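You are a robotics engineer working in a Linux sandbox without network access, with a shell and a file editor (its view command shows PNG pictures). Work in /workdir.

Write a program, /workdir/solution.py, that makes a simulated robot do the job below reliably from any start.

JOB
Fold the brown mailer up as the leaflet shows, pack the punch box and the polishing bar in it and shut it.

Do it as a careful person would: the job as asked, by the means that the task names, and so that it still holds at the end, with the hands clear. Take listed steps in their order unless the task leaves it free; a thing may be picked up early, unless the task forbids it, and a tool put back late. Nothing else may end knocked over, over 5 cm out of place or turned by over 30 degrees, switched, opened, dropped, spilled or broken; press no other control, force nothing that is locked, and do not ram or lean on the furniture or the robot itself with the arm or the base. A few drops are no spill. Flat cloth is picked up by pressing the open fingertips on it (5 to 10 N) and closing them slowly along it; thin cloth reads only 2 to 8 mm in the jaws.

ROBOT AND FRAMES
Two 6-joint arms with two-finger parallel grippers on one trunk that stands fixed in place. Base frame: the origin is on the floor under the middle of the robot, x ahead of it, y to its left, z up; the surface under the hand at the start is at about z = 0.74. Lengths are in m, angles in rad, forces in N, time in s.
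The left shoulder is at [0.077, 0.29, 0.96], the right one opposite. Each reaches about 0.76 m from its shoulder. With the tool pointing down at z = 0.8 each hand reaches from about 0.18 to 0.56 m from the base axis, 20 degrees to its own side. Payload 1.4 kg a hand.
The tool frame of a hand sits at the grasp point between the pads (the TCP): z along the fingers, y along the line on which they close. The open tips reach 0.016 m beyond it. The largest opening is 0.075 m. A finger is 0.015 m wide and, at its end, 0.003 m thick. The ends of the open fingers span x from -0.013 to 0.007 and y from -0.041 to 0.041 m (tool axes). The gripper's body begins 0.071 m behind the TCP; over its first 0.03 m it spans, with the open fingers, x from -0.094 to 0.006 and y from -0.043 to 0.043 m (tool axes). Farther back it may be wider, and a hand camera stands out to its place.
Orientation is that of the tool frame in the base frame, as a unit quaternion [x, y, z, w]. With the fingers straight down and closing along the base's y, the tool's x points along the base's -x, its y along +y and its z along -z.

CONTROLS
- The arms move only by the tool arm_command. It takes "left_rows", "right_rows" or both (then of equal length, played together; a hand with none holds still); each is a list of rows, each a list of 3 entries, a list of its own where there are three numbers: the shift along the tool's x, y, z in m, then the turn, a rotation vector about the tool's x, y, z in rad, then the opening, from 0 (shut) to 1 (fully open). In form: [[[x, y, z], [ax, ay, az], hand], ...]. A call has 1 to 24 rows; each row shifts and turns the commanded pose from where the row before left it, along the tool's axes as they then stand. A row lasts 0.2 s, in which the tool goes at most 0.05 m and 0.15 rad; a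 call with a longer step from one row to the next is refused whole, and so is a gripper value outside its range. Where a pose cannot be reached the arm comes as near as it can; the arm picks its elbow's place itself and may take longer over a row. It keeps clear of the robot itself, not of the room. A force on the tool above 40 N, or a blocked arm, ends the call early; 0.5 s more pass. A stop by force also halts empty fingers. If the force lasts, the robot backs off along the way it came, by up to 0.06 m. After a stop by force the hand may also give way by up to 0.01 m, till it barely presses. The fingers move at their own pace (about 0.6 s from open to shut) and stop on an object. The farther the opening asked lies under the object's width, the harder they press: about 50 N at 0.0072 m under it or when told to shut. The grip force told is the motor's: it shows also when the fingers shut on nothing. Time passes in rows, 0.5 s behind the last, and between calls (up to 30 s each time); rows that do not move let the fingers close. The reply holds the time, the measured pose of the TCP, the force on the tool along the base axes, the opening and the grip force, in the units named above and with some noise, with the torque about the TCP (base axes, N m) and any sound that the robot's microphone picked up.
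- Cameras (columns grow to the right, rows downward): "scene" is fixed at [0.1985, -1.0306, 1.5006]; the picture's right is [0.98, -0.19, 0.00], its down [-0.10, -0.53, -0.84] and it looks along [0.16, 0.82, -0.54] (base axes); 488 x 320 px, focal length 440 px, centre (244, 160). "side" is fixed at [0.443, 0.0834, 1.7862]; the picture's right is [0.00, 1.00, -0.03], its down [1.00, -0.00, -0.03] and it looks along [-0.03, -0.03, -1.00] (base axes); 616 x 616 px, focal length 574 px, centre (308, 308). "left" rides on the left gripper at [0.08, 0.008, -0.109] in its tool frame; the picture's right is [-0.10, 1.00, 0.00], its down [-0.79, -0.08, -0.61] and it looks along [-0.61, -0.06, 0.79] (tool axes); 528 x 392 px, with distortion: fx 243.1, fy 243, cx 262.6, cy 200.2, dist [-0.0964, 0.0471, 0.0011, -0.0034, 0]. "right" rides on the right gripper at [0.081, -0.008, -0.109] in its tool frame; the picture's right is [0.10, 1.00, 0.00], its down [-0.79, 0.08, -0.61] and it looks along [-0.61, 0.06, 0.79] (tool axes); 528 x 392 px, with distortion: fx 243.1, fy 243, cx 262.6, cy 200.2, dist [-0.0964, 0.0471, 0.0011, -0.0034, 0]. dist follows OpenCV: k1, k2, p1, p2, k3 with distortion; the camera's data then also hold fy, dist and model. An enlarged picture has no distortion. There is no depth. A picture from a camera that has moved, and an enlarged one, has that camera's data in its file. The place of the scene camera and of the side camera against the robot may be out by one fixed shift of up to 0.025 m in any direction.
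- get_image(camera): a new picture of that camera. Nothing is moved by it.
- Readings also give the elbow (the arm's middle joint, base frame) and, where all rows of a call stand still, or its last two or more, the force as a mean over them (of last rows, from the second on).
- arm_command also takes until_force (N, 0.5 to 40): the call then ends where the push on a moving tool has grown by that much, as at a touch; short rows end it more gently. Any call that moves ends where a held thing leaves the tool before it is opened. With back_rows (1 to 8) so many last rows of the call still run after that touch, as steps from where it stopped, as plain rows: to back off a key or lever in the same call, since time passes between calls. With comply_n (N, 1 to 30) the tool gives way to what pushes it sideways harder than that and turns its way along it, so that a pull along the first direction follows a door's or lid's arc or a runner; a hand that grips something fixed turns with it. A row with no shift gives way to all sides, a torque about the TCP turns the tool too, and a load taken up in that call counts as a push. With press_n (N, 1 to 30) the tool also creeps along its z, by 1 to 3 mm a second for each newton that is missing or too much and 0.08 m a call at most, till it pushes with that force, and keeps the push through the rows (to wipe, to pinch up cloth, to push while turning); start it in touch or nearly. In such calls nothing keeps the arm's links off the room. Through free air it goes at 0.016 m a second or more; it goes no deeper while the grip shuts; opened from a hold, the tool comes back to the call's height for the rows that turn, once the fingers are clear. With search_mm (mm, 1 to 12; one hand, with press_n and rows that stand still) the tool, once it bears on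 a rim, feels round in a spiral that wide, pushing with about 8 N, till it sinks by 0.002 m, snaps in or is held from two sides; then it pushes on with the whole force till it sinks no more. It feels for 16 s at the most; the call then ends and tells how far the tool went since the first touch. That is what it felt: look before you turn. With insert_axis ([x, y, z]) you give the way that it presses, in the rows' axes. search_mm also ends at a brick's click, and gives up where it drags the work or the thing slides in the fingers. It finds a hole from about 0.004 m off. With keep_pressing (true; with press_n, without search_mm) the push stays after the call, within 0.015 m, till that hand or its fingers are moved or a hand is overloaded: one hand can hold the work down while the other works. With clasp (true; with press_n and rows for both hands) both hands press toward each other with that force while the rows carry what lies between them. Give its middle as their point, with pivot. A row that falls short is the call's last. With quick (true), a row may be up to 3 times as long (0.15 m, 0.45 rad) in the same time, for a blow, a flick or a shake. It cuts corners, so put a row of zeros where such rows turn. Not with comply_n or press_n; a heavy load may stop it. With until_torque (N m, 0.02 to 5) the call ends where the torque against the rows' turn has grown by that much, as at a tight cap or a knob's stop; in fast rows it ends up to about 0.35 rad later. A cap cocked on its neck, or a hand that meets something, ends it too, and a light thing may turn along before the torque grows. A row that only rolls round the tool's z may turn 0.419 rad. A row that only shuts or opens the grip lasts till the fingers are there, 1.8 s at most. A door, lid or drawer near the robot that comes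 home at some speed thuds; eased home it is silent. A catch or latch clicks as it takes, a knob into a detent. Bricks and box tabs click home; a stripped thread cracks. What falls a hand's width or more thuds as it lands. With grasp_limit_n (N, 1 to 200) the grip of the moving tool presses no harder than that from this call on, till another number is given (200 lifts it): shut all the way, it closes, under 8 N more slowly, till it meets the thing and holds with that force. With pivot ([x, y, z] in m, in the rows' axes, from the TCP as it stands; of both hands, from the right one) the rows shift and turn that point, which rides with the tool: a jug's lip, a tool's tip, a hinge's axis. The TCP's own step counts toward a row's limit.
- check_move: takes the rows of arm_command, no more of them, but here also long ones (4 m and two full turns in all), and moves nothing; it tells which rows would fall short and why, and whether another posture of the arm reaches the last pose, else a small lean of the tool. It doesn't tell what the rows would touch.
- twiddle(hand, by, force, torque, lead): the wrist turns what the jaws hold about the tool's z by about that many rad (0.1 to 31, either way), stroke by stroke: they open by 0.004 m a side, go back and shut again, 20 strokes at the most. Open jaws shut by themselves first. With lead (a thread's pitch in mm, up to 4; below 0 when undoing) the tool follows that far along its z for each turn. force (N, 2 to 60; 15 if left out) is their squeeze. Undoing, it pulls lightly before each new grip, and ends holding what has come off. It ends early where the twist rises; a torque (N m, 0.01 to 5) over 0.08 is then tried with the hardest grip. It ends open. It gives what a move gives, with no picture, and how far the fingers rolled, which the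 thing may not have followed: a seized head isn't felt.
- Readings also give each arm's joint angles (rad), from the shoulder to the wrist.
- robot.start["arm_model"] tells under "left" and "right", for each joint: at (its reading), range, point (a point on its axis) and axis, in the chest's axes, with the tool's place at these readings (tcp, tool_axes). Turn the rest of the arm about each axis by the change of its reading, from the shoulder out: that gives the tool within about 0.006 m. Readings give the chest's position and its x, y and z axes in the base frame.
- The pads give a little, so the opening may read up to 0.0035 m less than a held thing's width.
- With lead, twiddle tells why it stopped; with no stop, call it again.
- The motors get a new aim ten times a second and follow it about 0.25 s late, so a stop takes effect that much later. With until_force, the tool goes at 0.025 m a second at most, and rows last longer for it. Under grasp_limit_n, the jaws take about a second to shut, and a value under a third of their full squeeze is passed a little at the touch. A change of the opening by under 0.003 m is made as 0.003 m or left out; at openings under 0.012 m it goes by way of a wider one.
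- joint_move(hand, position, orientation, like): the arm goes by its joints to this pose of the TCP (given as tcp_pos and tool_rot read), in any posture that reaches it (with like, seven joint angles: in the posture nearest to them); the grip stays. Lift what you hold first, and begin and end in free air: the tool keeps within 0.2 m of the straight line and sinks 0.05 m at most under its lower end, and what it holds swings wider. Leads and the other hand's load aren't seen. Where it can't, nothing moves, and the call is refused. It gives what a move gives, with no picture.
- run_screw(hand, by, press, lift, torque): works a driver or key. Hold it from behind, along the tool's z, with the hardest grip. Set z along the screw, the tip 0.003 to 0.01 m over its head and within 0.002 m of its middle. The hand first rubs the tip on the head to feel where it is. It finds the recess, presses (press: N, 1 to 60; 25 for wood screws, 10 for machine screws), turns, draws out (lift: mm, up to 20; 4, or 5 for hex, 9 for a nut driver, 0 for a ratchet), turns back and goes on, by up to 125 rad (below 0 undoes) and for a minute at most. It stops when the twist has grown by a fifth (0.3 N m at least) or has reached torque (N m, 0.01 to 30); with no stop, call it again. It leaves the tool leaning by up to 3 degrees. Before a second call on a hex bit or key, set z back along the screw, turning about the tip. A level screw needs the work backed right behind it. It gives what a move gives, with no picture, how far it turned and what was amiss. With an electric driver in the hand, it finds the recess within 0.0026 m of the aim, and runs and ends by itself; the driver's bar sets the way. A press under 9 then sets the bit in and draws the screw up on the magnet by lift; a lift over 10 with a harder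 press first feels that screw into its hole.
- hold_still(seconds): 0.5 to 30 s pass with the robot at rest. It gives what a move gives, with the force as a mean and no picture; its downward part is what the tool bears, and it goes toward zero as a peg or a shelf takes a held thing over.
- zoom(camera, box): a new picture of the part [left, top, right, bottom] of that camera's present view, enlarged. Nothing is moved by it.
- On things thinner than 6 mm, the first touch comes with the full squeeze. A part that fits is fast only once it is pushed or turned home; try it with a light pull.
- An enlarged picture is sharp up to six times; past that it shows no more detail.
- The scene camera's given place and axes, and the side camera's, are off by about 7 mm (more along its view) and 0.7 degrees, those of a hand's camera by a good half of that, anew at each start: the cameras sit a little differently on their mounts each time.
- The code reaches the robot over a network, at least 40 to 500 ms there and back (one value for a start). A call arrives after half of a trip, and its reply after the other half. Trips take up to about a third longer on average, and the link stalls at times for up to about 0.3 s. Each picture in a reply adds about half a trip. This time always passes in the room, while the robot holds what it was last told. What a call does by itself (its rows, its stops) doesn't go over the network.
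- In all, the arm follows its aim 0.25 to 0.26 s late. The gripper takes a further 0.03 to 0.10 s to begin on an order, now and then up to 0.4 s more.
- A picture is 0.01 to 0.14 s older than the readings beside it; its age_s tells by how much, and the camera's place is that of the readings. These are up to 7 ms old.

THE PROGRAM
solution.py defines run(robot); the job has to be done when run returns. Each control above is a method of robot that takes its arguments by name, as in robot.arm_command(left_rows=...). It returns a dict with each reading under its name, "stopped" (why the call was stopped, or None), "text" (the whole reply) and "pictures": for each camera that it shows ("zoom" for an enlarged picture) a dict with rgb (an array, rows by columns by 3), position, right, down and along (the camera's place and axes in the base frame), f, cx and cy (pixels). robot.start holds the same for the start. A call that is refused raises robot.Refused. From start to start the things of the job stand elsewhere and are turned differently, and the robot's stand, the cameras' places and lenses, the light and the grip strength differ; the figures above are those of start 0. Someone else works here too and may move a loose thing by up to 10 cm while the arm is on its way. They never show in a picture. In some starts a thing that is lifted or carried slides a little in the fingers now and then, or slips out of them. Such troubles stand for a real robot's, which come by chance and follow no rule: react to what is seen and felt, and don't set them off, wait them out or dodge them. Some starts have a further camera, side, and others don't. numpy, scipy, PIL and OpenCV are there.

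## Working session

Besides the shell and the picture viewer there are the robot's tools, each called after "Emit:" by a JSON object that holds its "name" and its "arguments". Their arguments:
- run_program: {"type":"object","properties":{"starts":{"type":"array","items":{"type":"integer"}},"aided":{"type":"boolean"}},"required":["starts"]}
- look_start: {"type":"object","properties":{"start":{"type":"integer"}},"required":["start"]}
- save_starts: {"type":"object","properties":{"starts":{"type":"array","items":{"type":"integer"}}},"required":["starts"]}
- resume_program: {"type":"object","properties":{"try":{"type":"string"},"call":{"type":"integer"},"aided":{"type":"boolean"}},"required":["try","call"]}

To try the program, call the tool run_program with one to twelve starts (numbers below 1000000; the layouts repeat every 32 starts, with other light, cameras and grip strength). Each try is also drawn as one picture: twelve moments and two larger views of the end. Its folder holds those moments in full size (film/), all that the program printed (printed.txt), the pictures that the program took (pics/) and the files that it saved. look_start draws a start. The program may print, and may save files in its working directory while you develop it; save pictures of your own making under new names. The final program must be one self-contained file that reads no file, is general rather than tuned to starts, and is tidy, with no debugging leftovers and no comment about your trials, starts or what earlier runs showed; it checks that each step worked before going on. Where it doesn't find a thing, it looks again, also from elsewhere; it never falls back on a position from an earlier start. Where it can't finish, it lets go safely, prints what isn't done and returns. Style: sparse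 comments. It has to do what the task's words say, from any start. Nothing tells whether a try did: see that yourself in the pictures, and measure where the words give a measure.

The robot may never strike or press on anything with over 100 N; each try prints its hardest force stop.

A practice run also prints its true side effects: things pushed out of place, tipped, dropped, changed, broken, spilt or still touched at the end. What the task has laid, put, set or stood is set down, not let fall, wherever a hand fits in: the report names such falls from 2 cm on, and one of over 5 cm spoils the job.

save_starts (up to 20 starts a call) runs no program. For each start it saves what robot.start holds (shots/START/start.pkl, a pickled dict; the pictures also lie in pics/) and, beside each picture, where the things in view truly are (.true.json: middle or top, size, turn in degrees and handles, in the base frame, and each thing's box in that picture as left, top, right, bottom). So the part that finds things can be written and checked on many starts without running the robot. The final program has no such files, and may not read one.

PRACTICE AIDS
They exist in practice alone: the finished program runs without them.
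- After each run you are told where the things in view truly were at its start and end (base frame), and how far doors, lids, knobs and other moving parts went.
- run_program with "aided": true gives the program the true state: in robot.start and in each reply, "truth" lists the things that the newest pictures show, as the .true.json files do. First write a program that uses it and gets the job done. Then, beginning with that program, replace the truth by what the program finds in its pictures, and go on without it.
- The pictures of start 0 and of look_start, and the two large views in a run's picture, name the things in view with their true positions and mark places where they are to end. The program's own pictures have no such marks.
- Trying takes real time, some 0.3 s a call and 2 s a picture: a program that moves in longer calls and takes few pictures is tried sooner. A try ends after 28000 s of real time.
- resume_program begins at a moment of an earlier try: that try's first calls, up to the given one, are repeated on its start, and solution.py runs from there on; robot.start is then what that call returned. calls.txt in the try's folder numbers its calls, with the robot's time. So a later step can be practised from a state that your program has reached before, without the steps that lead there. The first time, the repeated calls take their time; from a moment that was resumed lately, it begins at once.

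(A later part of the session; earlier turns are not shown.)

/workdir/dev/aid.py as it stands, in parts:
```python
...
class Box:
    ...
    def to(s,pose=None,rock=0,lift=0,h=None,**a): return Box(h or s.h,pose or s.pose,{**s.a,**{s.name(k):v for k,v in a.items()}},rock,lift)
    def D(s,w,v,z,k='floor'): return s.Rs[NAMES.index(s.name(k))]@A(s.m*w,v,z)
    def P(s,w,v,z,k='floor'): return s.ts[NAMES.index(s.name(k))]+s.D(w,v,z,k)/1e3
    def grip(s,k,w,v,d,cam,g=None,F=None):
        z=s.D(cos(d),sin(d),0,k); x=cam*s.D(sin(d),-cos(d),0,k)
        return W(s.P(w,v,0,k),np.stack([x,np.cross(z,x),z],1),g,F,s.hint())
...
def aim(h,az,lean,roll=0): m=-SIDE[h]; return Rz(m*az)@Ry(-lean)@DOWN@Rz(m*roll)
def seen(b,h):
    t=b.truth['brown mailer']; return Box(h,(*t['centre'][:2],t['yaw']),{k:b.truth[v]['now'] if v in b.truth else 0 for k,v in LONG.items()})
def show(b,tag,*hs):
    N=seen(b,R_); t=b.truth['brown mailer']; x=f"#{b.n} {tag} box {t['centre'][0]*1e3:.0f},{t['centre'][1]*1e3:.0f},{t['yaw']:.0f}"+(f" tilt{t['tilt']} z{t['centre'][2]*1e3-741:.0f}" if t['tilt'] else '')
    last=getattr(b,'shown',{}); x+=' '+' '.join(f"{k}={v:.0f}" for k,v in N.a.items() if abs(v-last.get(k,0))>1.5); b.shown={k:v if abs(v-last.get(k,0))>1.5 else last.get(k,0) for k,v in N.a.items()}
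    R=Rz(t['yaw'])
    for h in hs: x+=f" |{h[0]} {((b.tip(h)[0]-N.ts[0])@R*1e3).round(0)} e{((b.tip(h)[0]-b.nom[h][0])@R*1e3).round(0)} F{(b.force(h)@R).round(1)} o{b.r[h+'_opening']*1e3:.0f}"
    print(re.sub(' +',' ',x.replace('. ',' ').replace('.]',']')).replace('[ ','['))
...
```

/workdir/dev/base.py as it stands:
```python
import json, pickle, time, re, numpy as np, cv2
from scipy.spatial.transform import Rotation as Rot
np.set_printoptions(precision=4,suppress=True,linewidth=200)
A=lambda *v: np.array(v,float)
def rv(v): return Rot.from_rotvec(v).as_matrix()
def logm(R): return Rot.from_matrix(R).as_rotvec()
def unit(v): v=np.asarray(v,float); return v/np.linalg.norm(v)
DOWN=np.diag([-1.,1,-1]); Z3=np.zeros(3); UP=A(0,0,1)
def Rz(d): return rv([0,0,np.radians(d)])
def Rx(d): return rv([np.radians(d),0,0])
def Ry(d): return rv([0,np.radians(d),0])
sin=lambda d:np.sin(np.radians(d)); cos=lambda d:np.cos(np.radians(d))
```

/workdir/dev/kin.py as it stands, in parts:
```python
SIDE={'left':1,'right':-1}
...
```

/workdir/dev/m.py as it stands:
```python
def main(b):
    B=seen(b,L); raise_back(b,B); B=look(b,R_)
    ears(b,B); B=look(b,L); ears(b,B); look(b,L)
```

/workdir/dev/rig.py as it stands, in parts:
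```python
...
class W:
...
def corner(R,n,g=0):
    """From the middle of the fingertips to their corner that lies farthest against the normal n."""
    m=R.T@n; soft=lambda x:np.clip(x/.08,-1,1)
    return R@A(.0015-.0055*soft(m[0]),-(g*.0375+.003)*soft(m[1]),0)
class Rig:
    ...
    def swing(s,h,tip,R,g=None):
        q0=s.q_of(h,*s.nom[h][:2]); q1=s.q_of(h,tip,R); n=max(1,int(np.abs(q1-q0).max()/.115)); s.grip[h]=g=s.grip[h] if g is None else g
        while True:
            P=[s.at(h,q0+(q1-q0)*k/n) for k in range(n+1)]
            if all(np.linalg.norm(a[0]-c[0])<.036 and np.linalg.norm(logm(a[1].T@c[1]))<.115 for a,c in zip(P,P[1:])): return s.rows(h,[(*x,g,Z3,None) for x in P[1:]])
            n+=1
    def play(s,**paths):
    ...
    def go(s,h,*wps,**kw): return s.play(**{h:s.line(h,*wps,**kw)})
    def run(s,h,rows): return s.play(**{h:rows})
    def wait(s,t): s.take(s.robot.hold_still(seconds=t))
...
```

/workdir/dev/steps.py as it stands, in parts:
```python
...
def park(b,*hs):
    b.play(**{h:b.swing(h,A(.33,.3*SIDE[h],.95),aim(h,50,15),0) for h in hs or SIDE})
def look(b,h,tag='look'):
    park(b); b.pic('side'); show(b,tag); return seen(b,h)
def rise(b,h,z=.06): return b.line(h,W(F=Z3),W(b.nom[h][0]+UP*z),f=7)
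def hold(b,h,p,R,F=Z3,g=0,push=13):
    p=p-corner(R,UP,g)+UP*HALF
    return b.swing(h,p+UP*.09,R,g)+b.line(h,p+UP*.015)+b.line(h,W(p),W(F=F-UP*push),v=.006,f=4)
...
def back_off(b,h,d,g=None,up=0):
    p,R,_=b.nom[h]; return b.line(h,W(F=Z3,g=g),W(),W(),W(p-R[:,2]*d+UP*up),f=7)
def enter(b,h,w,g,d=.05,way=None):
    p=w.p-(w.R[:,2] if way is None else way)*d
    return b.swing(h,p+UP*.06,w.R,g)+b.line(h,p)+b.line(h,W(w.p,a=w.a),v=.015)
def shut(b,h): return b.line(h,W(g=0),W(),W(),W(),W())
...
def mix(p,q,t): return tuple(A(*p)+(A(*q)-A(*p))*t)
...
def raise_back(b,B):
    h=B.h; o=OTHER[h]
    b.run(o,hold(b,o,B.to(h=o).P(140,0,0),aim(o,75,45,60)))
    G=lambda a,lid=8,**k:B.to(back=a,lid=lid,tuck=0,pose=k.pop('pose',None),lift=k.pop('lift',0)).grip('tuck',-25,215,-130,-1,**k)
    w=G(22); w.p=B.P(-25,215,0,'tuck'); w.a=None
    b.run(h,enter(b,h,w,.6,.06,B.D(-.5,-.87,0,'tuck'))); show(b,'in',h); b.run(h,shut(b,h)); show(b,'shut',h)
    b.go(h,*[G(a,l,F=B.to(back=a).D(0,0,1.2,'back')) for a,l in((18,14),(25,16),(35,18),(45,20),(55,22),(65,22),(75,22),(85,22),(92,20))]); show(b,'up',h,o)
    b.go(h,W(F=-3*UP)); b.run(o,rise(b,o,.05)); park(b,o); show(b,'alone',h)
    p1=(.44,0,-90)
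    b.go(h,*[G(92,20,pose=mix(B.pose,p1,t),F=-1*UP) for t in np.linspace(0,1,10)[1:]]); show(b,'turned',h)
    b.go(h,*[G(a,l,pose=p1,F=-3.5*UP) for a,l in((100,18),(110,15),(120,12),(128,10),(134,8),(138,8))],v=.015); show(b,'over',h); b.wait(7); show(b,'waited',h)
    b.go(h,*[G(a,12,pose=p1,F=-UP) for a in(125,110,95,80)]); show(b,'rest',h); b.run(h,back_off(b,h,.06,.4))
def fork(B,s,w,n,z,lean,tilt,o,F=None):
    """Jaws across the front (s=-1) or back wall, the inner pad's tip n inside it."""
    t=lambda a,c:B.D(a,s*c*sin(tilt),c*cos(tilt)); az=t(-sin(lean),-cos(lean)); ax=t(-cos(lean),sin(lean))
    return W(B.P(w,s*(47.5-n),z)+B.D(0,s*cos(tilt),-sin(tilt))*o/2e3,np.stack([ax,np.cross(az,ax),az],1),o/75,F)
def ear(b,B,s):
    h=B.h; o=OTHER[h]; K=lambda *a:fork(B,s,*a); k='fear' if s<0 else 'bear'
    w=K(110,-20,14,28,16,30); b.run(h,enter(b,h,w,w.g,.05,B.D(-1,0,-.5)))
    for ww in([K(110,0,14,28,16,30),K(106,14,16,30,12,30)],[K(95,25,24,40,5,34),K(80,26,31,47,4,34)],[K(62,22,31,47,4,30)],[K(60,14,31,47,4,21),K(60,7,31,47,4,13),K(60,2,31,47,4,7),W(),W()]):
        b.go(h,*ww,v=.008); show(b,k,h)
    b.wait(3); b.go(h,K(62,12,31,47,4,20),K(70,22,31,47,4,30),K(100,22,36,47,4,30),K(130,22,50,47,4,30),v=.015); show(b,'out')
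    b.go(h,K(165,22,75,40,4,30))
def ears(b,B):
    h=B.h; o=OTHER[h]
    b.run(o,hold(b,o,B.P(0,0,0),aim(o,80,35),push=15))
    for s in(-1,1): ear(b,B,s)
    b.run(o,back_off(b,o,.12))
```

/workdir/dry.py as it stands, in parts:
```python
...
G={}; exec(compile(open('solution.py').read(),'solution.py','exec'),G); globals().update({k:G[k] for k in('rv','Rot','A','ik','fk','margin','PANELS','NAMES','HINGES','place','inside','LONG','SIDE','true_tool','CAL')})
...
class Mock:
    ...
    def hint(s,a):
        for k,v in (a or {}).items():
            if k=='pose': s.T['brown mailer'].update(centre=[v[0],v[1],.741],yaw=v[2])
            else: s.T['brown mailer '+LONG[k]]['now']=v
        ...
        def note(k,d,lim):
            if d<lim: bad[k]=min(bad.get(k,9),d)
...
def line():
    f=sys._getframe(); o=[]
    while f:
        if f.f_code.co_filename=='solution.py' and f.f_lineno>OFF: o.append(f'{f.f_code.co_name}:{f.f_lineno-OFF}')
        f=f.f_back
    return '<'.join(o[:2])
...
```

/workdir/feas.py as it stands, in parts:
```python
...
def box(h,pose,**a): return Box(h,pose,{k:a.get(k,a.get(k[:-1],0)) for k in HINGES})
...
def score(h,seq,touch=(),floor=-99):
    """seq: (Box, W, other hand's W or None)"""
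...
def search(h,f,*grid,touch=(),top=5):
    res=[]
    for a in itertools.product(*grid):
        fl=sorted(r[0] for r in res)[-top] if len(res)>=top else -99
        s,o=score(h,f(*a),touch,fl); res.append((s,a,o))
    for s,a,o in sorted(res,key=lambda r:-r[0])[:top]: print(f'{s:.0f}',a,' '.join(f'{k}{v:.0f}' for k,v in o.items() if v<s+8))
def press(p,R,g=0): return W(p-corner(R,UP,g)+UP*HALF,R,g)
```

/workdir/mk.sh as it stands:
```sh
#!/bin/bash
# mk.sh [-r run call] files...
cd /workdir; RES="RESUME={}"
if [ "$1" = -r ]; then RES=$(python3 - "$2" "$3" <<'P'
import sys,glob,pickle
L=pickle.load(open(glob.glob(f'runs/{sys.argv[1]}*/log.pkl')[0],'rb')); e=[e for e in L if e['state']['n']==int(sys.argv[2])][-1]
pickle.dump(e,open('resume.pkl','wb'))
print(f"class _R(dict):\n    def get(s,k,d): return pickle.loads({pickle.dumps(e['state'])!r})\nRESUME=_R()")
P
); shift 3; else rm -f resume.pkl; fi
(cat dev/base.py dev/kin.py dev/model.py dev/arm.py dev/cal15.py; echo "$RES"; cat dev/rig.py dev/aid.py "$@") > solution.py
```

```bash
cd /workdir
python3 - <<'E'
s=open('dev/steps.py').read()
s=s[:s.index('def fork')]+'''def ear(b,B,s):
    h=B.h; o=OTHER[h]; k='fear' if s<0 else 'bear'
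    def K(a,F=0):
        C=B.to(**{k:a}); n=C.D(0,0,-1,k); R=aim(h,np.interp(a,(0,90,150),(65,85,90) if s<0 else (85,80,62)),53,90)
        return W(C.P(108,s*61,-1.5,k)-corner(R,n),R,0,-F*n,C.hint())
    w=K(-22); w.a=None; b.run(h,enter(b,h,w,0,.04,B.D(-1,0,-.3)))
    for aa in((-5,8,20,35),(50,65,80,95),(110,125,140,150)):
        b.go(h,*[K(a,np.interp(a,(0,17),(0,2.7))) for a in aa],v=.008); show(b,k,h)
    b.wait(4); b.go(h,*[K(a,np.interp(a,(85,150),(0,2.7))) for a in(135,120,105,90,75)],v=.015); b.go(h,b.nom[h][0]+B.D(.045,0,.03)); show(b,'out')
def ears(b,B):
    h=B.h; o=OTHER[h]
    b.run(o,hold(b,o,B.P(0,-5,0),aim(o,72,38),push=15))
    for s in(-1,1): ear(b,B,s)
    b.play(**{o:back_off(b,o,.13),h:rise(b,h,.08)})
'''
open('dev/steps.py','w').write(s)
E
./mk.sh -r 028 43 dev/steps.py dev/m.py && python3 dry.py 2>&1 | grep -v 'l BODY-tuck [01], l fin-tuck 0$'
```

```text
call 13 ears:74<main:79: l BODY-front 4
call 14 ear:68<ears:75: l BODY-front 4
call 15 ear:70<ears:75: l BODY-front 4, r fin-fearR 0
call 16 ear:70<ears:75: l BODY-front 4, r fin-fearR 0, r BODY-wingR 2
call 17 ear:70<ears:75: l BODY-front 4, r BODY-wingR 0, r BODY-bearR 0
call 18 ear:71<ears:75: l BODY-front 4, r BODY-bearR 2, r BODY-wingR 0
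call 19 ear:71<ears:75: l BODY-front 4
call 20 ear:68<ears:75: l BODY-front 4
call 21 ear:70<ears:75: l BODY-front 4, r fin-bearR 0
call 22 ear:70<ears:75: l BODY-front 4, r fin-bearR 0, r BODY-wingR 4
call 23 ear:70<ears:75: l BODY-front 4, r BODY-wingR 0
call 24 ear:71<ears:75: l BODY-front 4, r BODY-wingR 0
call 25 ear:71<ears:75: l BODY-front 4
call 26 ears:76<main:79: l BODY-front 4
call 28 ears:74<main:79: r BODY-front 4
call 29 ear:68<ears:75: r BODY-front 4
call 30 ear:70<ears:75: r BODY-front 4, l fin-fearL 0
call 31 ear:70<ears:75: l fin-fearL 0, r BODY-front 4, l BODY-wingL 2
call 32 ear:70<ears:75: l BODY-wingL 0, r BODY-front 4, l BODY-bearL 0
call 33 ear:71<ears:75: l BODY-bearL 2, l BODY-wingL 0, r BODY-front 4
call 34 ear:71<ears:75: r BODY-front 4
call 35 ear:68<ears:75: r BODY-front 4
call 36 ear:70<ears:75: r BODY-front 4, l fin-bearL 0
call 37 ear:70<ears:75: l fin-bearL 0, r BODY-front 4, l BODY-wingL 4
call 38 ear:70<ears:75: l BODY-wingL 0, r BODY-front 4
call 39 ear:71<ears:75: l BODY-wingL 0, r BODY-front 4
call 40 ear:71<ears:75: r BODY-front 4
call 41 ears:76<main:79: r BODY-front 4
dry ok 42 calls 242 s
```

```bash
cd /workdir && cat > t.py <<'E'
exec(open('feas.py').read())
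p=(.44,0,-90); B0=box(R_,p,front=80,back=80,lid=15)
def f(v,az,lean,roll):
    B=B0.to(h=L,fear=90,bear=90); return [(B,press(B.P(0,v,0),aim(L,az,lean,roll)),None)]
search(L,f,(-8,0,8),(70,80,90),(30,38,45),(-30,0,30),touch=(),top=4)
for k,s in(('fear',-1),('bear',1)):
  for a in(-20,20,60,100,125,150):
    def f(az,lean,roll):
        C=B0.to(fear=85*(s>0)).to(**{k:a}); n=C.D(0,0,-1,k); R=aim(R_,az,lean,roll)
        return [(C.to(**{k:max(a,0)}),W(C.P(108,s*63,-1.5,k)-corner(R,n),R,0),None)]
    print(k,a); search(R_,f,(45,60,75,90),(45,52,59),(60,75,90,105),touch=(k,),top=2)
E
python3 t.py
```

```text
12 (8, 70, 30, -30) front12 lid16
12 (8, 80, 38, -30) front12 lid13 wingL14
11 (-8, 90, 30, 0) front11 lid14 tuck14
10 (0, 80, 30, -30) front10 wingL13
fear -20
33 (90, 45, 90) J38 table33
31 (75, 45, 75) table31
fear 20
32 (60, 45, 90) J34 table32
32 (75, 45, 90) table32
fear 60
35 (60, 45, 90) J40 table35
35 (75, 45, 90) J43 table35
fear 100
33 (45, 45, 75) J36 table36 f-front33
33 (60, 52, 90) J40 table33
fear 125
23 (60, 52, 90) wingR23 f-front24
22 (60, 59, 90) table22 f-front23
fear 150
13 (75, 52, 105) table16 innerR13 wingR13 f-front15
9 (60, 45, 75) wingR12 f-front9
bear -20
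29 (75, 52, 90) J34 table29
29 (90, 52, 90) J30 table29
bear 20
33 (45, 52, 90) table33
30 (60, 52, 90) table30
bear 60
35 (45, 45, 90) J43 table35
32 (45, 52, 75) J40 table32
bear 100
23 (60, 59, 90) table23 wingR24 f-fearR30
20 (45, 59, 75) table24 f-fearR20
bear 125
12 (45, 59, 75) wingR15 f-fearR12
11 (60, 52, 105) table14 innerR11 wingR12 f-fearR19
bear 150
3 (60, 52, 105) wingR3 f-fearR9
1 (60, 59, 90) wingR1
```

```bash
cd /workdir && python3 - <<'E'
s=open('dev/steps.py').read()
s=s.replace("R=aim(h,np.interp(a,(0,90,150),(65,85,90) if s<0 else (85,80,62)),53,90)","R=aim(h,np.interp(a,(0,90,150),(65,60,72) if s<0 else (80,60,58)),52,np.interp(a,(90,140),(90,106)))")
s=s.replace("C.P(108,s*61,-1.5,k)","C.P(np.interp(a,(60,140),(109,105)),s*62,-1.5,k)").replace("(110,125,140,150)","(110,125,137,146)")
s=s.replace("hold(b,o,B.P(0,-5,0),aim(o,72,38),push=15)","hold(b,o,B.P(0,8,0),aim(o,75,33,-30),push=15)")
open('dev/steps.py','w').write(s)
E
./mk.sh -r 028 43 dev/steps.py dev/m.py && python3 dry.py 2>&1 | grep -v 'l BODY-tuck [01], l fin-tuck 0$'
```

```text
call 15 ear:70<ears:75: r fin-fearR 0
call 21 ear:70<ears:75: r fin-bearR 0
call 22 ear:70<ears:75: r fin-bearR 0
call 30 ear:70<ears:75: l fin-fearL 0
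call 36 ear:70<ears:75: l fin-bearL 0
call 37 ear:70<ears:75: l fin-bearL 0
dry ok 42 calls 245 s
```

Emit:
{"name": "resume_program", "arguments": {"try": "028_start15", "call": 43, "aided": true}}

```text
start 15: the program ran to its end; ended at 179 s after 23 calls; force stops 1, the hardest at 40 N; side effects: none; picture: runs/032_start15/film.png
truly, at the start (base frame, m): brown mailer middle [0.432, 0.01, 0.741], turned -82.0 degrees; punch box middle [0.43, 0.319, 0.748], turned -140.0 degrees; brown mailer inside top [0.436, 0.011, 0.743], turned -82.0 degrees; polishing bar middle [0.533, -0.288, 0.748], turned -51.0 degrees; brown mailer left front ear middle [0.343, 0.093, 0.741], turned to -0.0 degrees (shut 90.0, open 0.0); brown mailer left outer wall middle [0.416, 0.117, 0.741], turned to -0.0 degrees (shut 90.0, open 0.0); brown mailer left wall top middle [0.411, 0.149, 0.741], turned to -0.0 degrees (shut 90.0, open 0.0); brown mailer left inner wall middle [0.407, 0.181, 0.741], turned to -0.0 degrees (shut 90.0, open 0.0); brown mailer front wall middle [0.356, -0.001, 0.741], turned to 0.0 degrees (shut 90.0, open 0.0); brown mailer left back ear middle [0.493, 0.116, 0.741], turned to 0.0 degrees (shut 90.0, open 0.0); brown mailer right front ear middle [0.372, -0.096, 0.741], turned to -0.0 degrees (shut 90.0, open 0.0); brown mailer back wall middle [0.509, 0.021, 0.741], turned to -0.0 degrees (shut 90.0, open 0.0); brown mailer right outer wall middle [0.448, -0.097, 0.741], turned to -0.0 degrees (shut 90.0, open 0.0); brown mailer left lid wing middle [0.57, 0.12, 0.741], turned to 0.0 degrees (shut 90.0, open 0.0); brown mailer right wall top middle [0.453, -0.129, 0.741], turned to -0.0 degrees (shut 90.0, open 0.0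); brown mailer right back ear middle [0.521, -0.073, 0.741], turned to 0.0 degrees (shut 90.0, open 0.0)
truly, at the end (base frame, m): brown mailer middle [0.404, 0.002, 0.741], turned -90.0 degrees; punch box middle [0.43, 0.319, 0.748], turned -140.0 degrees; brown mailer inside top [0.408, 0.002, 0.743], turned -90.0 degrees; polishing bar middle [0.533, -0.288, 0.748], turned -51.0 degrees; brown mailer right back ear middle [0.472, -0.094, 0.76], turned to 0.3 degrees (shut 90.0, open 0.0); brown mailer back wall middle [0.474, 0.002, 0.761], turned to 40.5 degrees (shut 90.0, open 0.0); brown mailer front wall middle [0.347, 0.002, 0.769], turned to 72.2 degrees (shut 90.0, open 0.0); brown mailer right wall top middle [0.403, -0.139, 0.742], turned to 0.9 degrees (shut 90.0, open 0.0); brown mailer right outer wall middle [0.403, -0.106, 0.742], turned to 0.4 degrees (shut 90.0, open 0.0); brown mailer right lid wing middle [0.498, -0.087, 0.825], turned to 0.3 degrees (shut 90.0, open 0.0); brown mailer right inner wall middle [0.403, -0.171, 0.743], turned to 0.2 degrees (shut 90.0, open 0.0); brown mailer right front ear middle [0.367, -0.073, 0.774], turned to 89.5 degrees (shut 90.0, open 0.0); brown mailer lid middle [0.499, 0.002, 0.826], turned to 46.4 degrees (shut 90.0, open 0.0); brown mailer left outer wall middle [0.404, 0.11, 0.742], turned to 0.1 degrees (shut 90.0, open 0.0); brown mailer left back ear middle [0.473, 0.097, 0.76], turned to 0.2 degrees (shut 90.0, open 0.0); brown mailer left front ear middle [0.348, 0.098, 0.768], turned to -1.3 degrees (shut 90.0, open 0.0)
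truly, parts that move: brown mailer left front ear turns from 90 (shut) to 0 (open) degrees: -0 at the start, -2.2 to 0.3 on the way, -1.3 at the end; brown mailer left outer wall turns from 90 (shut) to 0 (open) degrees: -0 at the start, -0 to 0.2 on the way, 0.1 at the end; brown mailer left wall top turns from 90 (shut) to 0 (open) degrees: -0 at the start, -0 to -0 on the way, -0 at the end; brown mailer left inner wall turns from 90 (shut) to 0 (open) degrees: -0 at the start, -0 to -0 on the way, -0 at the end; brown mailer front wall turns from 90 (shut) to 0 (open) degrees: 0 at the start, 0 to 136.2 on the way, 72.2 at the end; brown mailer left back ear turns from 90 (shut) to 0 (open) degrees: 0 at the start, 0 to 0.2 on the way, 0.2 at the end; brown mailer right front ear turns from 90 (shut) to 0 (open) degrees: -0 at the start, -2.2 to 154.8 on the way, 89.5 at the end; brown mailer back wall turns from 90 (shut) to 0 (open) degrees: -0 at the start, -0.1 to 83.1 on the way, 40.5 at the end
#45 in box 437,38,-27 front=80 lid=14 |l [24 210 26] e[-1 -2 -2] F[1.1 0.2 -0 ] o45
#46 shut box 437,38,-27 lid=13 tuck=15 |l [24 208 28] e[-1 -3 1] F[1.1 0.3 -1 ] o2
#47 up box 435,36,-25 tilt1 z3 back=83 lid=30 tuck=-1 outerR=-4 topR=4 |l [24 11 157] e[-2 5 -3] F[-0.9 -2.1 0.5] o2 |r [141 1 2] e[-4 -2 -4] F[-0.2 0.2 -12.6] o0
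#50 alone box 430,31,-26 back=79 lid=33 outerR=0 topR=1 |l [25 18 154] e[-3 5 -6] F[-1 -0.9 -1.6] o2
#51 turned box 382,1,-89 back=63 lid=35 tuck=12 |l [25 57 155] e[-2 -5 -4] F[0.4 0.6 -1.2] o2
#52 over box 378,2,-90 back=66 lid=91 tuck=-10 |l [25 -26 97] e[-2 -2 -4] F[0.1 0.2 -3.5] o2
#53 waited box 378,2,-90 |l [25 -26 97] e[-2 -2 -4] F[0.4 0.5 -4 ] o2
#54 rest box 404,4,-90 tilt7 z7 back=41 lid=44 tuck=-0 |l [27 86 161] e[-2 -4 -6] F[-0.2 0 0.2] o2
#57 look box 403,3,-90 lid=46
#60 fear box 403,3,-90 fearR=45 |r [103 -28 20] e[-0 9 5] F[-1.6 0.9 -0.1] o0
#61 fear box 403,3,-90 fearR=99 |r [73 -16 22] e[-6 -2 4] F[-1.6 0.4 -0.2] o0
#62 fear box 403,3,-90 front=72 fearR=154 |r [49 -34 18] e[-4 -9 -0] F[-0.4 -1.4 -0.6] o0
#65 out box 403,3,-90 fearR=90
ERR STOP stopped in row 12 (right hand): the force on the tool passed its limit at 40 N (the readings are from after the stop); the commanded pose is now the measured one
```

```bash
cd /workdir
cat > t.py <<'E'
exec(open('feas.py').read())
for x in(.42,.45):
  def f(w,d,y,yaw,az,lean,roll):
    s=[]; p=(x,y,yaw); H=press(box(R_,p).P(130,0,0),aim(R_,az,lean,roll))
    for a,l in((136,14),(115,20),(0,14),(90,25),(45,25)):
        B=box(L,p,front=80,back=a,lid=l); g=B.grip('tuck',w,215,d,-1,0)
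        if a==0: B=B.to(back=8,lid=14); g=W(g.p,B.grip('tuck',w,215,d,-1,0).R,0); g.p=g.p+UP*.008
        s.append((B,g,H))
    global HH; HH=score(R_,[(s[k][0],H,None) for k in(0,1,3)],('outer','top','inner'))[0] if (y,yaw,az,lean,roll) not in memo else memo[y,yaw,az,lean,roll]; memo[y,yaw,az,lean,roll]=HH
    return s if HH>8 else [(s[0][0],W(A(2,0,0),DOWN,0),None)]
  memo={}; search(L,f,(-10,20),(-140,-125,-110),(.0,.06,.12),(-30,-42,-54),(45,70,90),(40,55),(60,90),touch=('tuck',),top=6)
E
time python3 t.py
```

```text
11 (-10, -140, 0.0, -30, 90, 55, 60) J12 table11 plate12 tuck11
11 (-10, -140, 0.0, -30, 90, 55, 90) J12 table11 plate12 tuck11
10 (-10, -140, 0.0, -30, 90, 40, 90) J12 table11 plate12 tuck11 hands10
8 (-10, -140, 0.06, -30, 90, 55, 60) J8 table11 plate12 tuck11
8 (-10, -140, 0.06, -30, 90, 55, 90) J8 table11 plate12 tuck11
6 (-10, -140, 0.12, -30, 90, 55, 60) J6 table11 plate12 tuck11
8 (-10, -140, 0.0, -42, 70, 55, 60) J8 table11 plate15 tuck11
8 (-10, -140, 0.0, -42, 70, 55, 90) J8 table11 plate15 tuck11
8 (-10, -140, 0.0, -42, 90, 55, 60) J8 table11 plate15 tuck11
8 (-10, -140, 0.0, -42, 90, 55, 90) J8 table11 plate15 tuck11
2 (20, -140, 0.0, -42, 70, 55, 60) J7 plate2
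2 (20, -140, 0.0, -42, 70, 55, 90) J7 plate2
real	0m4.449s
user	0m4.548s
sys	0m0.044s
```

```bash
cd /workdir && python3 - <<'E'
s=open('dev/steps.py').read()
i=s.index("    b.go(h,*[G(a,l,F=B.to(back=a)"); j=s.index('def ear(')
s=s[:i]+'''    F=lambda a,f:B.to(back=a).D(0,0,f,'back')
    for aa in(((18,14),(25,16),(35,18),(45,18),(55,18),(65,18),(75,16),(85,16)),((95,14),(105,14),(115,12),(125,12)),((132,10),(138,8))):
        b.go(h,*[G(a,l,F=F(a,1.8)) for a,l in aa]); show(b,'up',h,o)
    b.wait(7); show(b,'waited',h)
    b.go(h,*[G(a,12,F=F(a,(a-82)/40)) for a in(125,110,95,84)]); show(b,'rest',h)
    b.run(o,back_off(b,o,.08)); park(b,o); p1=(.44,0,-90)
    b.go(h,*[G(84,12,pose=mix(B.pose,p1,t)) for t in np.linspace(0,1,10)[1:]],v=.015); show(b,'turned',h); b.run(h,back_off(b,h,.06,.4))
'''+s[j:]
s=s.replace("grip('tuck',-25,215,-130,-1,**k)","grip('tuck',-10,215,-140,-1,**k)").replace("B.P(-25,215,0,'tuck')","B.P(-10,215,0,'tuck')").replace("P(140,0,0),aim(o,75,45,60))","P(130,0,0),aim(o,90,55,60),push=11)")
s=s.replace("s*62,-1.5,k)","s*np.interp(a,(90,146),(63,55)),-1.5,k)")
open('dev/steps.py','w').write(s)
E
./mk.sh -r 028 43 dev/steps.py dev/m.py && python3 dry.py 2>&1 | grep -v 'l BODY-tuck [01], l fin-tuck 0$'
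```

```text
call 2 raise_back:56<main:79: l table 5
call 5 raise_back:59<main:79: l BODY-tuck 0, l fin-tuck 0, HANDS -3
call 13 ears:75<main:80: l BODY-tuck 0, l BODY-lid 4
call 15 ear:71<ears:76: r fin-fearR 0
call 17 ear:71<ears:76: r table 7, r BODY-innerR 4
call 21 ear:71<ears:76: r fin-bearR 0
call 22 ear:71<ears:76: r fin-bearR 0
call 23 ear:71<ears:76: r table 4, r BODY-innerR 1
call 24 ear:72<ears:76: r table 8, r BODY-innerR 4
call 28 ears:75<main:80: r BODY-tuck 0, r BODY-lid 4
call 30 ear:71<ears:76: l fin-fearL 0
call 32 ear:71<ears:76: l table 7, l BODY-innerL 4
call 36 ear:71<ears:76: l fin-bearL 0
call 37 ear:71<ears:76: l fin-bearL 0
call 38 ear:71<ears:76: l table 4, l BODY-innerL 1
call 39 ear:72<ears:76: l table 8, l BODY-innerL 4
dry ok 42 calls 244 s
```

```bash
cd /workdir && cat > dev/m.py <<'E'
def main(b):
    B=seen(b,L); raise_back(b,B); B=look(b,R_)
E
./mk.sh -r 028 43 dev/steps.py dev/m.py
```

```text
(no output)
```

Emit:
{"name": "resume_program", "arguments": {"try": "028_start15", "call": 43, "aided": true}}

```text
start 15: the program ran to its end; ended at 130 s after 6 calls; force stops 0; side effects: mailer flap is still touched; mailer right side is still touched; picture: runs/033_start15/film.png
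truly, at the start (base frame, m): brown mailer middle [0.432, 0.01, 0.741], turned -82.0 degrees; punch box middle [0.43, 0.319, 0.748], turned -140.0 degrees; brown mailer inside top [0.436, 0.011, 0.743], turned -82.0 degrees; polishing bar middle [0.533, -0.288, 0.748], turned -51.0 degrees; brown mailer left front ear middle [0.343, 0.093, 0.741], turned to -0.0 degrees (shut 90.0, open 0.0); brown mailer left outer wall middle [0.416, 0.117, 0.741], turned to -0.0 degrees (shut 90.0, open 0.0); brown mailer left wall top middle [0.411, 0.149, 0.741], turned to -0.0 degrees (shut 90.0, open 0.0); brown mailer left inner wall middle [0.407, 0.181, 0.741], turned to -0.0 degrees (shut 90.0, open 0.0); brown mailer front wall middle [0.356, -0.001, 0.741], turned to 0.0 degrees (shut 90.0, open 0.0); brown mailer left back ear middle [0.493, 0.116, 0.741], turned to 0.0 degrees (shut 90.0, open 0.0); brown mailer right front ear middle [0.372, -0.096, 0.741], turned to -0.0 degrees (shut 90.0, open 0.0); brown mailer back wall middle [0.509, 0.021, 0.741], turned to -0.0 degrees (shut 90.0, open 0.0); brown mailer right outer wall middle [0.448, -0.097, 0.741], turned to -0.0 degrees (shut 90.0, open 0.0); brown mailer left lid wing middle [0.57, 0.12, 0.741], turned to 0.0 degrees (shut 90.0, open 0.0); brown mailer right wall top middle [0.453, -0.129, 0.741], turned to -0.0 degrees (shut 90.0, open 0.0); brown mailer right back ear middle [0.521, -0.073, 0.741], turned to 0.0 degrees (shut 90.0, open 0.0)
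truly, at the end (base frame, m): brown mailer middle [0.434, 0.037, 0.743], turned -26.0 degrees; punch box middle [0.43, 0.319, 0.748], turned -140.0 degrees; brown mailer inside top [0.436, 0.041, 0.744], turned -26.0 degrees; polishing bar middle [0.533, -0.288, 0.748], turned -51.0 degrees; brown mailer tuck flap middle [0.402, -0.026, 0.867], turned to -4.2 degrees (shut 90.0, open 0.0); brown mailer right wall top middle [0.561, -0.024, 0.741], turned to 2.5 degrees (shut 90.0, open 0.0); brown mailer right outer wall middle [0.531, -0.01, 0.742], turned to -2.8 degrees (shut 90.0, open 0.0); brown mailer right inner wall middle [0.59, -0.038, 0.742], turned to 0.0 degrees (shut 90.0, open 0.0); brown mailer right back ear middle [0.535, 0.028, 0.769], turned to 0.3 degrees (shut 90.0, open 0.0); brown mailer right front ear middle [0.497, -0.052, 0.771], turned to -1.3 degrees (shut 90.0, open 0.0); brown mailer lid middle [0.427, 0.025, 0.823], turned to 29.1 degrees (shut 90.0, open 0.0); brown mailer right lid wing middle [0.507, -0.014, 0.824], turned to 0.3 degrees (shut 90.0, open 0.0); brown mailer front wall middle [0.411, -0.01, 0.771], turned to 80.0 degrees (shut 90.0, open 0.0); brown mailer left lid wing middle [0.347, 0.063, 0.822], turned to 0.2 degrees (shut 90.0, open 0.0); brown mailer left front ear middle [0.325, 0.031, 0.769], turned to -1.3 degrees (shut 90.0, open 0.0); brown mailer back wall middle [0.449, 0.069, 0.769], turned to 114.7 degrees (shut 90.0, open 0.0)
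truly, parts that move: brown mailer left front ear turns from 90 (shut) to 0 (open) degrees: -0 at the start, -1.3 to -0 on the way, -1.3 at the end; brown mailer left outer wall turns from 90 (shut) to 0 (open) degrees: -0 at the start, -0 to 0.1 on the way, 0.1 at the end; brown mailer left wall top turns from 90 (shut) to 0 (open) degrees: -0 at the start, -0 to -0 on the way, -0 at the end; brown mailer left inner wall turns from 90 (shut) to 0 (open) degrees: -0 at the start, -0 to -0 on the way, -0 at the end; brown mailer front wall turns from 90 (shut) to 0 (open) degrees: 0 at the start, 0 to 80 on the way, 80 at the end; brown mailer left back ear turns from 90 (shut) to 0 (open) degrees: 0 at the start, 0 to 0.2 on the way, 0.2 at the end; brown mailer right front ear turns from 90 (shut) to 0 (open) degrees: -0 at the start, -1.3 to -0 on the way, -1.3 at the end; brown mailer back wall turns from 90 (shut) to 0 (open) degrees: -0 at the start, -0 to 114.7 on the way, 114.7 at the end
#45 in box 437,38,-27 front=80 lid=14 |l [11 211 29] e[1 -1 2] F[0.3 -0.1 -0.6] o45
#46 shut box 437,38,-27 tuck=15 |l [10 210 30] e[0 -2 3] F[0.9 0.1 -1 ] o2
#47 up box 434,35,-25 back=74 lid=29 tuck=-2 outerR=-2 topR=2 |l [11 38 162] e[-1 2 -3] F[-1.8 -2.1 1.4] o2 |r [132 5 3] e[-2 0 -3] F[-0 0.1 -10.5] o0
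#48 up box 434,37,-26 tilt1 z2 back=111 outerR=-4 |l [11 -58 124] e[-1 6 2] F[-0.8 -2.7 -0.7] o2 |r [133 5 4] e[-2 0 -3] F[-0.1 -0 -10.5] o0
ERR STOP ['row 1 (row 1: the arm would meet the other arm; short by 0.01 m and 0.052 rad)']
```

```bash
cd /workdir && cat > t.py <<'E'
exec(open('feas.py').read())
for x in(.42,.45):
  def f(w,d,y,yaw,az):
    s=[]; p=(x,y,yaw); H=press(box(R_,p).P(125,0,0),aim(R_,az,50,60))
    for a,l,pp,hh in((136,22,p,H),(115,28,p,H),(55,15,p,H),(90,28,p,H),(80,15,(x,0,-90),None),(55,15,(x,.02,(yaw-27)/2),None)):
        B=box(L,pp,front=80,back=a,lid=l); s.append((B,B.grip('tuck',w,215,d,-1,0),hh))
    return s
  search(L,f,(-10,20),(-140,-125),(0,),(-60,-75,-90),(60,80),touch=('tuck',),top=8)
E
time python3 t.py
```

```text
-26 (-10, -125, 0, -60, 60) plate-26
-26 (-10, -125, 0, -60, 80) plate-26
-26 (20, -125, 0, -60, 60) plate-26
-26 (20, -125, 0, -60, 80) plate-26
-35 (-10, -140, 0, -60, 60) plate-35
-35 (-10, -140, 0, -60, 80) plate-35
-35 (-10, -140, 0, -75, 60) plate-35
-35 (-10, -140, 0, -75, 80) plate-35
-26 (20, -125, 0, -60, 60) plate-26
-26 (20, -125, 0, -60, 80) plate-26
-29 (-10, -140, 0, -60, 60) plate-29
-29 (-10, -140, 0, -60, 80) plate-29
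-34 (20, -140, 0, -75, 60) plate-34
-34 (20, -140, 0, -75, 80) plate-34
-35 (20, -140, 0, -60, 60) plate-35
-35 (20, -140, 0, -60, 80) plate-35
real	0m0.920s
user	0m1.021s
sys	0m0.056s
```

```bash
cd /workdir && cat > t.py <<'E'
exec(open('feas.py').read())
for x in(.42,.45):
  def f(k,w,v,d,cam):
    s=[]; p=(x,0,-90); H=press(box(R_,p).P(125,0,0),aim(R_,70,50,60))
    for a,l in((136,22),(55,15),(115,25),(90,25)):
        B=box(L,p,front=80,back=a,lid=l); s.append((B,B.grip(k,w,v,d,cam,0),H))
    return s
  search(L,f,('lid',),(45,55),(165,185),(-175,-165,-155,-145,-135),(1,-1),touch=('tuck','lid','wing'),top=4)
  search(L,f,('tuck',),(20,40),(215,),(-175,-165,-155,-145),(1,-1),touch=('tuck','lid','wing'),top=3)
  def f(yaw):
    B=box(L,(x,0,yaw),front=80,back=55,lid=15); return [(B,B.grip('tuck',-10,215,-140,-1,0),None)]
  search(L,f,(-60,-75,-90),touch=('tuck',))
E
time python3 t.py
```

```text
-13 ('lid', 55, 165, -165, 1) J-13
-13 ('lid', 45, 165, -165, 1) J-13
-16 ('lid', 55, 165, -155, 1) J-16
-16 ('lid', 45, 165, -155, 1) J-16
-23 ('tuck', 20, 215, -165, 1) J-23
-23 ('tuck', 40, 215, -165, 1) J-23
-25 ('tuck', 20, 215, -155, 1) J-25
12 (-60,) tuck12
12 (-75,) J17 tuck12
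-99 (-90,) 
-5 ('lid', 55, 165, -165, 1) J-5 table-1 innerL0 f-fearL1
-8 ('lid', 55, 165, -155, 1) J-8
-8 ('lid', 45, 165, -155, 1) J-8
-9 ('lid', 55, 185, -165, 1) J-9
-15 ('tuck', 40, 215, -165, 1) J-15
-17 ('tuck', 20, 215, -155, 1) J-17
-17 ('tuck', 40, 215, -155, 1) J-17
12 (-60,) tuck12
-99 (-75,) 
-99 (-90,) 
real	0m1.111s
user	0m1.285s
sys	0m0.016s
```

```bash
cd /workdir
python3 - <<'E'
s=open('dev/steps.py').read()
i=s.index("    for aa in(((18,14)"); j=s.index('def ear(')
s=s[:i]+'''    if b.n<48: b.go(h,*[G(a,l,F=F(a,1.8)) for a,l in((18,14),(25,16),(35,18),(45,18),(55,18),(65,18),(75,16),(85,16),(95,14),(105,14),(115,12),(122,12))]); show(b,'up',h,o)
    b.go(h,W(F=A(0,0,-3.5)+B.D(0,-1,0))); b.run(o,back_off(b,o,.05)+b.swing(o,A(.33,.3*SIDE[o],.95),aim(o,50,15),0)); show(b,'alone',h)
    for aa in(((128,10),(134,8)),((140,6),(144,4))): b.go(h,*[G(a,l,F=-4.5*UP+B.D(0,-.5,0)) for a,l in aa]); show(b,'over',h)
    b.wait(7); show(b,'waited',h)
    b.go(h,*[G(a,12,F=-UP*(a-82)/16) for a in(130,115,100,90,84)]); show(b,'rest',h); p1=(.44,0,-90)
    b.go(h,*[G(84,12,pose=mix(B.pose,p1,t)) for t in np.linspace(0,1,10)[1:]],v=.015); show(b,'turned',h); b.run(h,back_off(b,h,.06,.4))
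'''+s[j:]
s=s.replace("    b.run(o,hold(b,o,B.to(h=o).P(130","    if b.n<48: b.run(o,hold(b,o,B.to(h=o).P(130").replace("    b.run(h,enter(b,h,w,.6,.06,B.D(-.5","    if b.n<48: b.run(h,enter(b,h,w,.6,.06,B.D(-.5")
open('dev/steps.py','w').write(s)
s=open('dry.py').read()
s=s.replace("                on=X[","                note(h[0]+' PLATE',np.linalg.norm(np.maximum(np.maximum(A(-.1,-.34,.84)-X,X-A(.185,.34,.875)),0),axis=1).min(),.012)\n                on=X[")
open('dry.py','w').write(s)
E
cat > dev/m.py <<'E'
def main(b):
    B=seen(b,L).to((.437,.038,-27)); raise_back(b,B); B=look(b,R_)
E
./mk.sh -r 033 48 dev/steps.py dev/m.py && python3 dry.py 2>&1 | grep -v 'l BODY-tuck [01], l fin-tuck 0$'
```

```text
call 1 raise_back:59<main:79: HANDS -3, l BODY-tuck 3, l fin-tuck 0
call 2 raise_back:59<main:79: HANDS -3, l BODY-tuck 3, l fin-tuck 0
dry ok 8 calls 155 s
```

Emit:
{"name": "resume_program", "arguments": {"try": "033_start15", "call": 48, "aided": true}}

```text
start 15: the program ran to its end; ended at 155 s after 10 calls; force stops 0; side effects: none; picture: runs/034_start15/film.png
truly, at the start (base frame, m): brown mailer middle [0.432, 0.01, 0.741], turned -82.0 degrees; punch box middle [0.43, 0.319, 0.748], turned -140.0 degrees; brown mailer inside top [0.436, 0.011, 0.743], turned -82.0 degrees; polishing bar middle [0.533, -0.288, 0.748], turned -51.0 degrees; brown mailer left front ear middle [0.343, 0.093, 0.741], turned to -0.0 degrees (shut 90.0, open 0.0); brown mailer left outer wall middle [0.416, 0.117, 0.741], turned to -0.0 degrees (shut 90.0, open 0.0); brown mailer left wall top middle [0.411, 0.149, 0.741], turned to -0.0 degrees (shut 90.0, open 0.0); brown mailer left inner wall middle [0.407, 0.181, 0.741], turned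 to -0.0 degrees (shut 90.0, open 0.0); brown mailer front wall middle [0.356, -0.001, 0.741], turned to 0.0 degrees (shut 90.0, open 0.0); brown mailer left back ear middle [0.493, 0.116, 0.741], turned to 0.0 degrees (shut 90.0, open 0.0); brown mailer right front ear middle [0.372, -0.096, 0.741], turned to -0.0 degrees (shut 90.0, open 0.0); brown mailer back wall middle [0.509, 0.021, 0.741], turned to -0.0 degrees (shut 90.0, open 0.0); brown mailer right outer wall middle [0.448, -0.097, 0.741], turned to -0.0 degrees (shut 90.0, open 0.0); brown mailer left lid wing middle [0.57, 0.12, 0.741], turned to 0.0 degrees (shut 90.0, open 0.0); brown mailer right wall top middle [0.453, -0.129, 0.741], turned to -0.0 degrees (shut 90.0, open 0.0); brown mailer right back ear middle [0.521, -0.073, 0.741], turned to 0.0 degrees (shut 90.0, open 0.0)
truly, at the end (base frame, m): brown mailer middle [0.432, 0.004, 0.741], turned -89.0 degrees; punch box middle [0.43, 0.319, 0.748], turned -140.0 degrees; brown mailer inside top [0.436, 0.004, 0.743], turned -89.0 degrees; polishing bar middle [0.533, -0.288, 0.748], turned -51.0 degrees; brown mailer left inner wall middle [0.428, 0.177, 0.742], turned to -0.0 degrees (shut 90.0, open 0.0); brown mailer right inner wall middle [0.435, -0.169, 0.743], turned to 0.0 degrees (shut 90.0, open 0.0); brown mailer left lid wing middle [0.486, 0.093, 0.845], turned to 0.2 degrees (shut 90.0, open 0.0); brown mailer left front ear middle [0.376, 0.098, 0.769], turned to -1.3 degrees (shut 90.0, open 0.0); brown mailer right front ear middle [0.38, -0.093, 0.769], turned to -1.3 degrees (shut 90.0, open 0.0); brown mailer left wall top middle [0.429, 0.145, 0.742], turned to -0.0 degrees (shut 90.0, open 0.0); brown mailer right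 wall top middle [0.434, -0.137, 0.742], turned to 1.1 degrees (shut 90.0, open 0.0); brown mailer right lid wing middle [0.489, -0.083, 0.845], turned to 0.3 degrees (shut 90.0, open 0.0); brown mailer left outer wall middle [0.429, 0.112, 0.742], turned to 0.1 degrees (shut 90.0, open 0.0); brown mailer right outer wall middle [0.434, -0.104, 0.742], turned to 0.2 degrees (shut 90.0, open 0.0); brown mailer left back ear middle [0.483, 0.101, 0.769], turned to -0.0 degrees (shut 90.0, open 0.0); brown mailer right back ear middle [0.487, -0.09, 0.769], turned to -0.3 degrees (shut 90.0, open 0.0)
truly, parts that move: brown mailer left front ear turns from 90 (shut) to 0 (open) degrees: -0 at the start, -1.3 to -0 on the way, -1.3 at the end; brown mailer left outer wall turns from 90 (shut) to 0 (open) degrees: -0 at the start, -0 to 0.6 on the way, 0.1 at the end; brown mailer left wall top turns from 90 (shut) to 0 (open) degrees: -0 at the start, -0 to -0 on the way, -0 at the end; brown mailer left inner wall turns from 90 (shut) to 0 (open) degrees: -0 at the start, -0 to -0 on the way, -0 at the end; brown mailer front wall turns from 90 (shut) to 0 (open) degrees: 0 at the start, 0 to 80 on the way, 79.5 at the end; brown mailer left back ear turns from 90 (shut) to 0 (open) degrees: 0 at the start, 0 to 0.2 on the way, -0 at the end; brown mailer right front ear turns from 90 (shut) to 0 (open) degrees: -0 at the start, -1.3 to -0 on the way, -1.3 at the end; brown mailer back wall turns from 90 (shut) to 0 (open) degrees: -0 at the start, -0 to 133.8 on the way, 76.5 at the end
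#50 alone box 433,38,-27 front=80 back=114 lid=30 tuck=-7 topR=2 |l [12 -64 117] e[-1 -0 -5] F[-0.9 -1.2 -2.3] o2
#51 over box 434,38,-27 back=124 tuck=-11 |l [12 -80 100] e[-1 -2 -9] F[-1.1 -0.4 -2.9] o2
#52 over box 434,38,-27 back=133 lid=27 |l [11 -93 83] e[-2 -2 -10] F[-0.3 -0.3 -3 ] o2
#53 waited box 434,38,-27 |l [11 -93 83] e[-2 -3 -10] F[-0.3 -0.3 -3 ] o2
#54 rest box 431,36,-27 back=78 lid=19 tuck=-2 |l [13 47 164] e[-1 0 -2] F[-0.3 -0.3 0.4] o2
#55 turned box 432,3,-90 tilt1 z1 back=77 tuck=1 |l [13 51 166] e[-0 1 -0] F[-0.1 -0.2 0.1] o2
#58 look box 432,4,-89
```

```bash
cd /workdir
python3 - <<'E'
s=open('dev/steps.py').read()
s=s[:s.index('def ears(')]+'''def steady(b,B,o,push=7):
    C=B.to(h=o); G=lambda a,**k:C.to(front=a).grip('front',38,-80,122,1,**k)
    b.run(o,enter(b,o,G(B['front']),.4)+shut(b,o)+b.line(o,G(85,F=-push*UP))); return B.to(front=85)
def ears(b,B):
    h=B.h; o=OTHER[h]; a0=B['front']; B=steady(b,B,o); show(b,'steady',o)
    for s in(-1,1): ear(b,B,s)
    b.go(o,B.to(h=o,front=a0).grip('front',38,-80,122,1,F=-UP))
    b.play(**{o:back_off(b,o,.07,.3),h:rise(b,h,.08)})
'''
s=s.replace("s*np.interp(a,(90,146),(63,55)),-1.5,k)","s*np.interp(a,(90,146),(66,66) if s<0 else (63,56)),-1.5,k)").replace("52,np.interp(a,(90,140),(90,106))","52,np.interp(a,(90,140),(90,102))")
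open('dev/steps.py','w').write(s)
E
cat > dev/m.py <<'E'
def main(b):
    B=seen(b,R_); ears(b,B); B=look(b,L); ears(b,B); look(b,L)
E
./mk.sh -r 034 58 dev/steps.py dev/m.py && python3 dry.py 2>&1 | sed 's/[lr] BODY-front [0-9],\? \?//; s/[lr] fin-front 0,\? \?//' | grep -v ': *$'
```

```text
call 3 ear:71<ears:78: r fin-fearR 0
call 9 ear:71<ears:78: r fin-bearR 0
call 10 ear:71<ears:78: r fin-bearR 0
call 19 ear:71<ears:78: l fin-fearL 0
call 25 ear:71<ears:78: l fin-bearL 0
call 26 ear:71<ears:78: l fin-bearL 0, 
dry ok 32 calls 246 s
```

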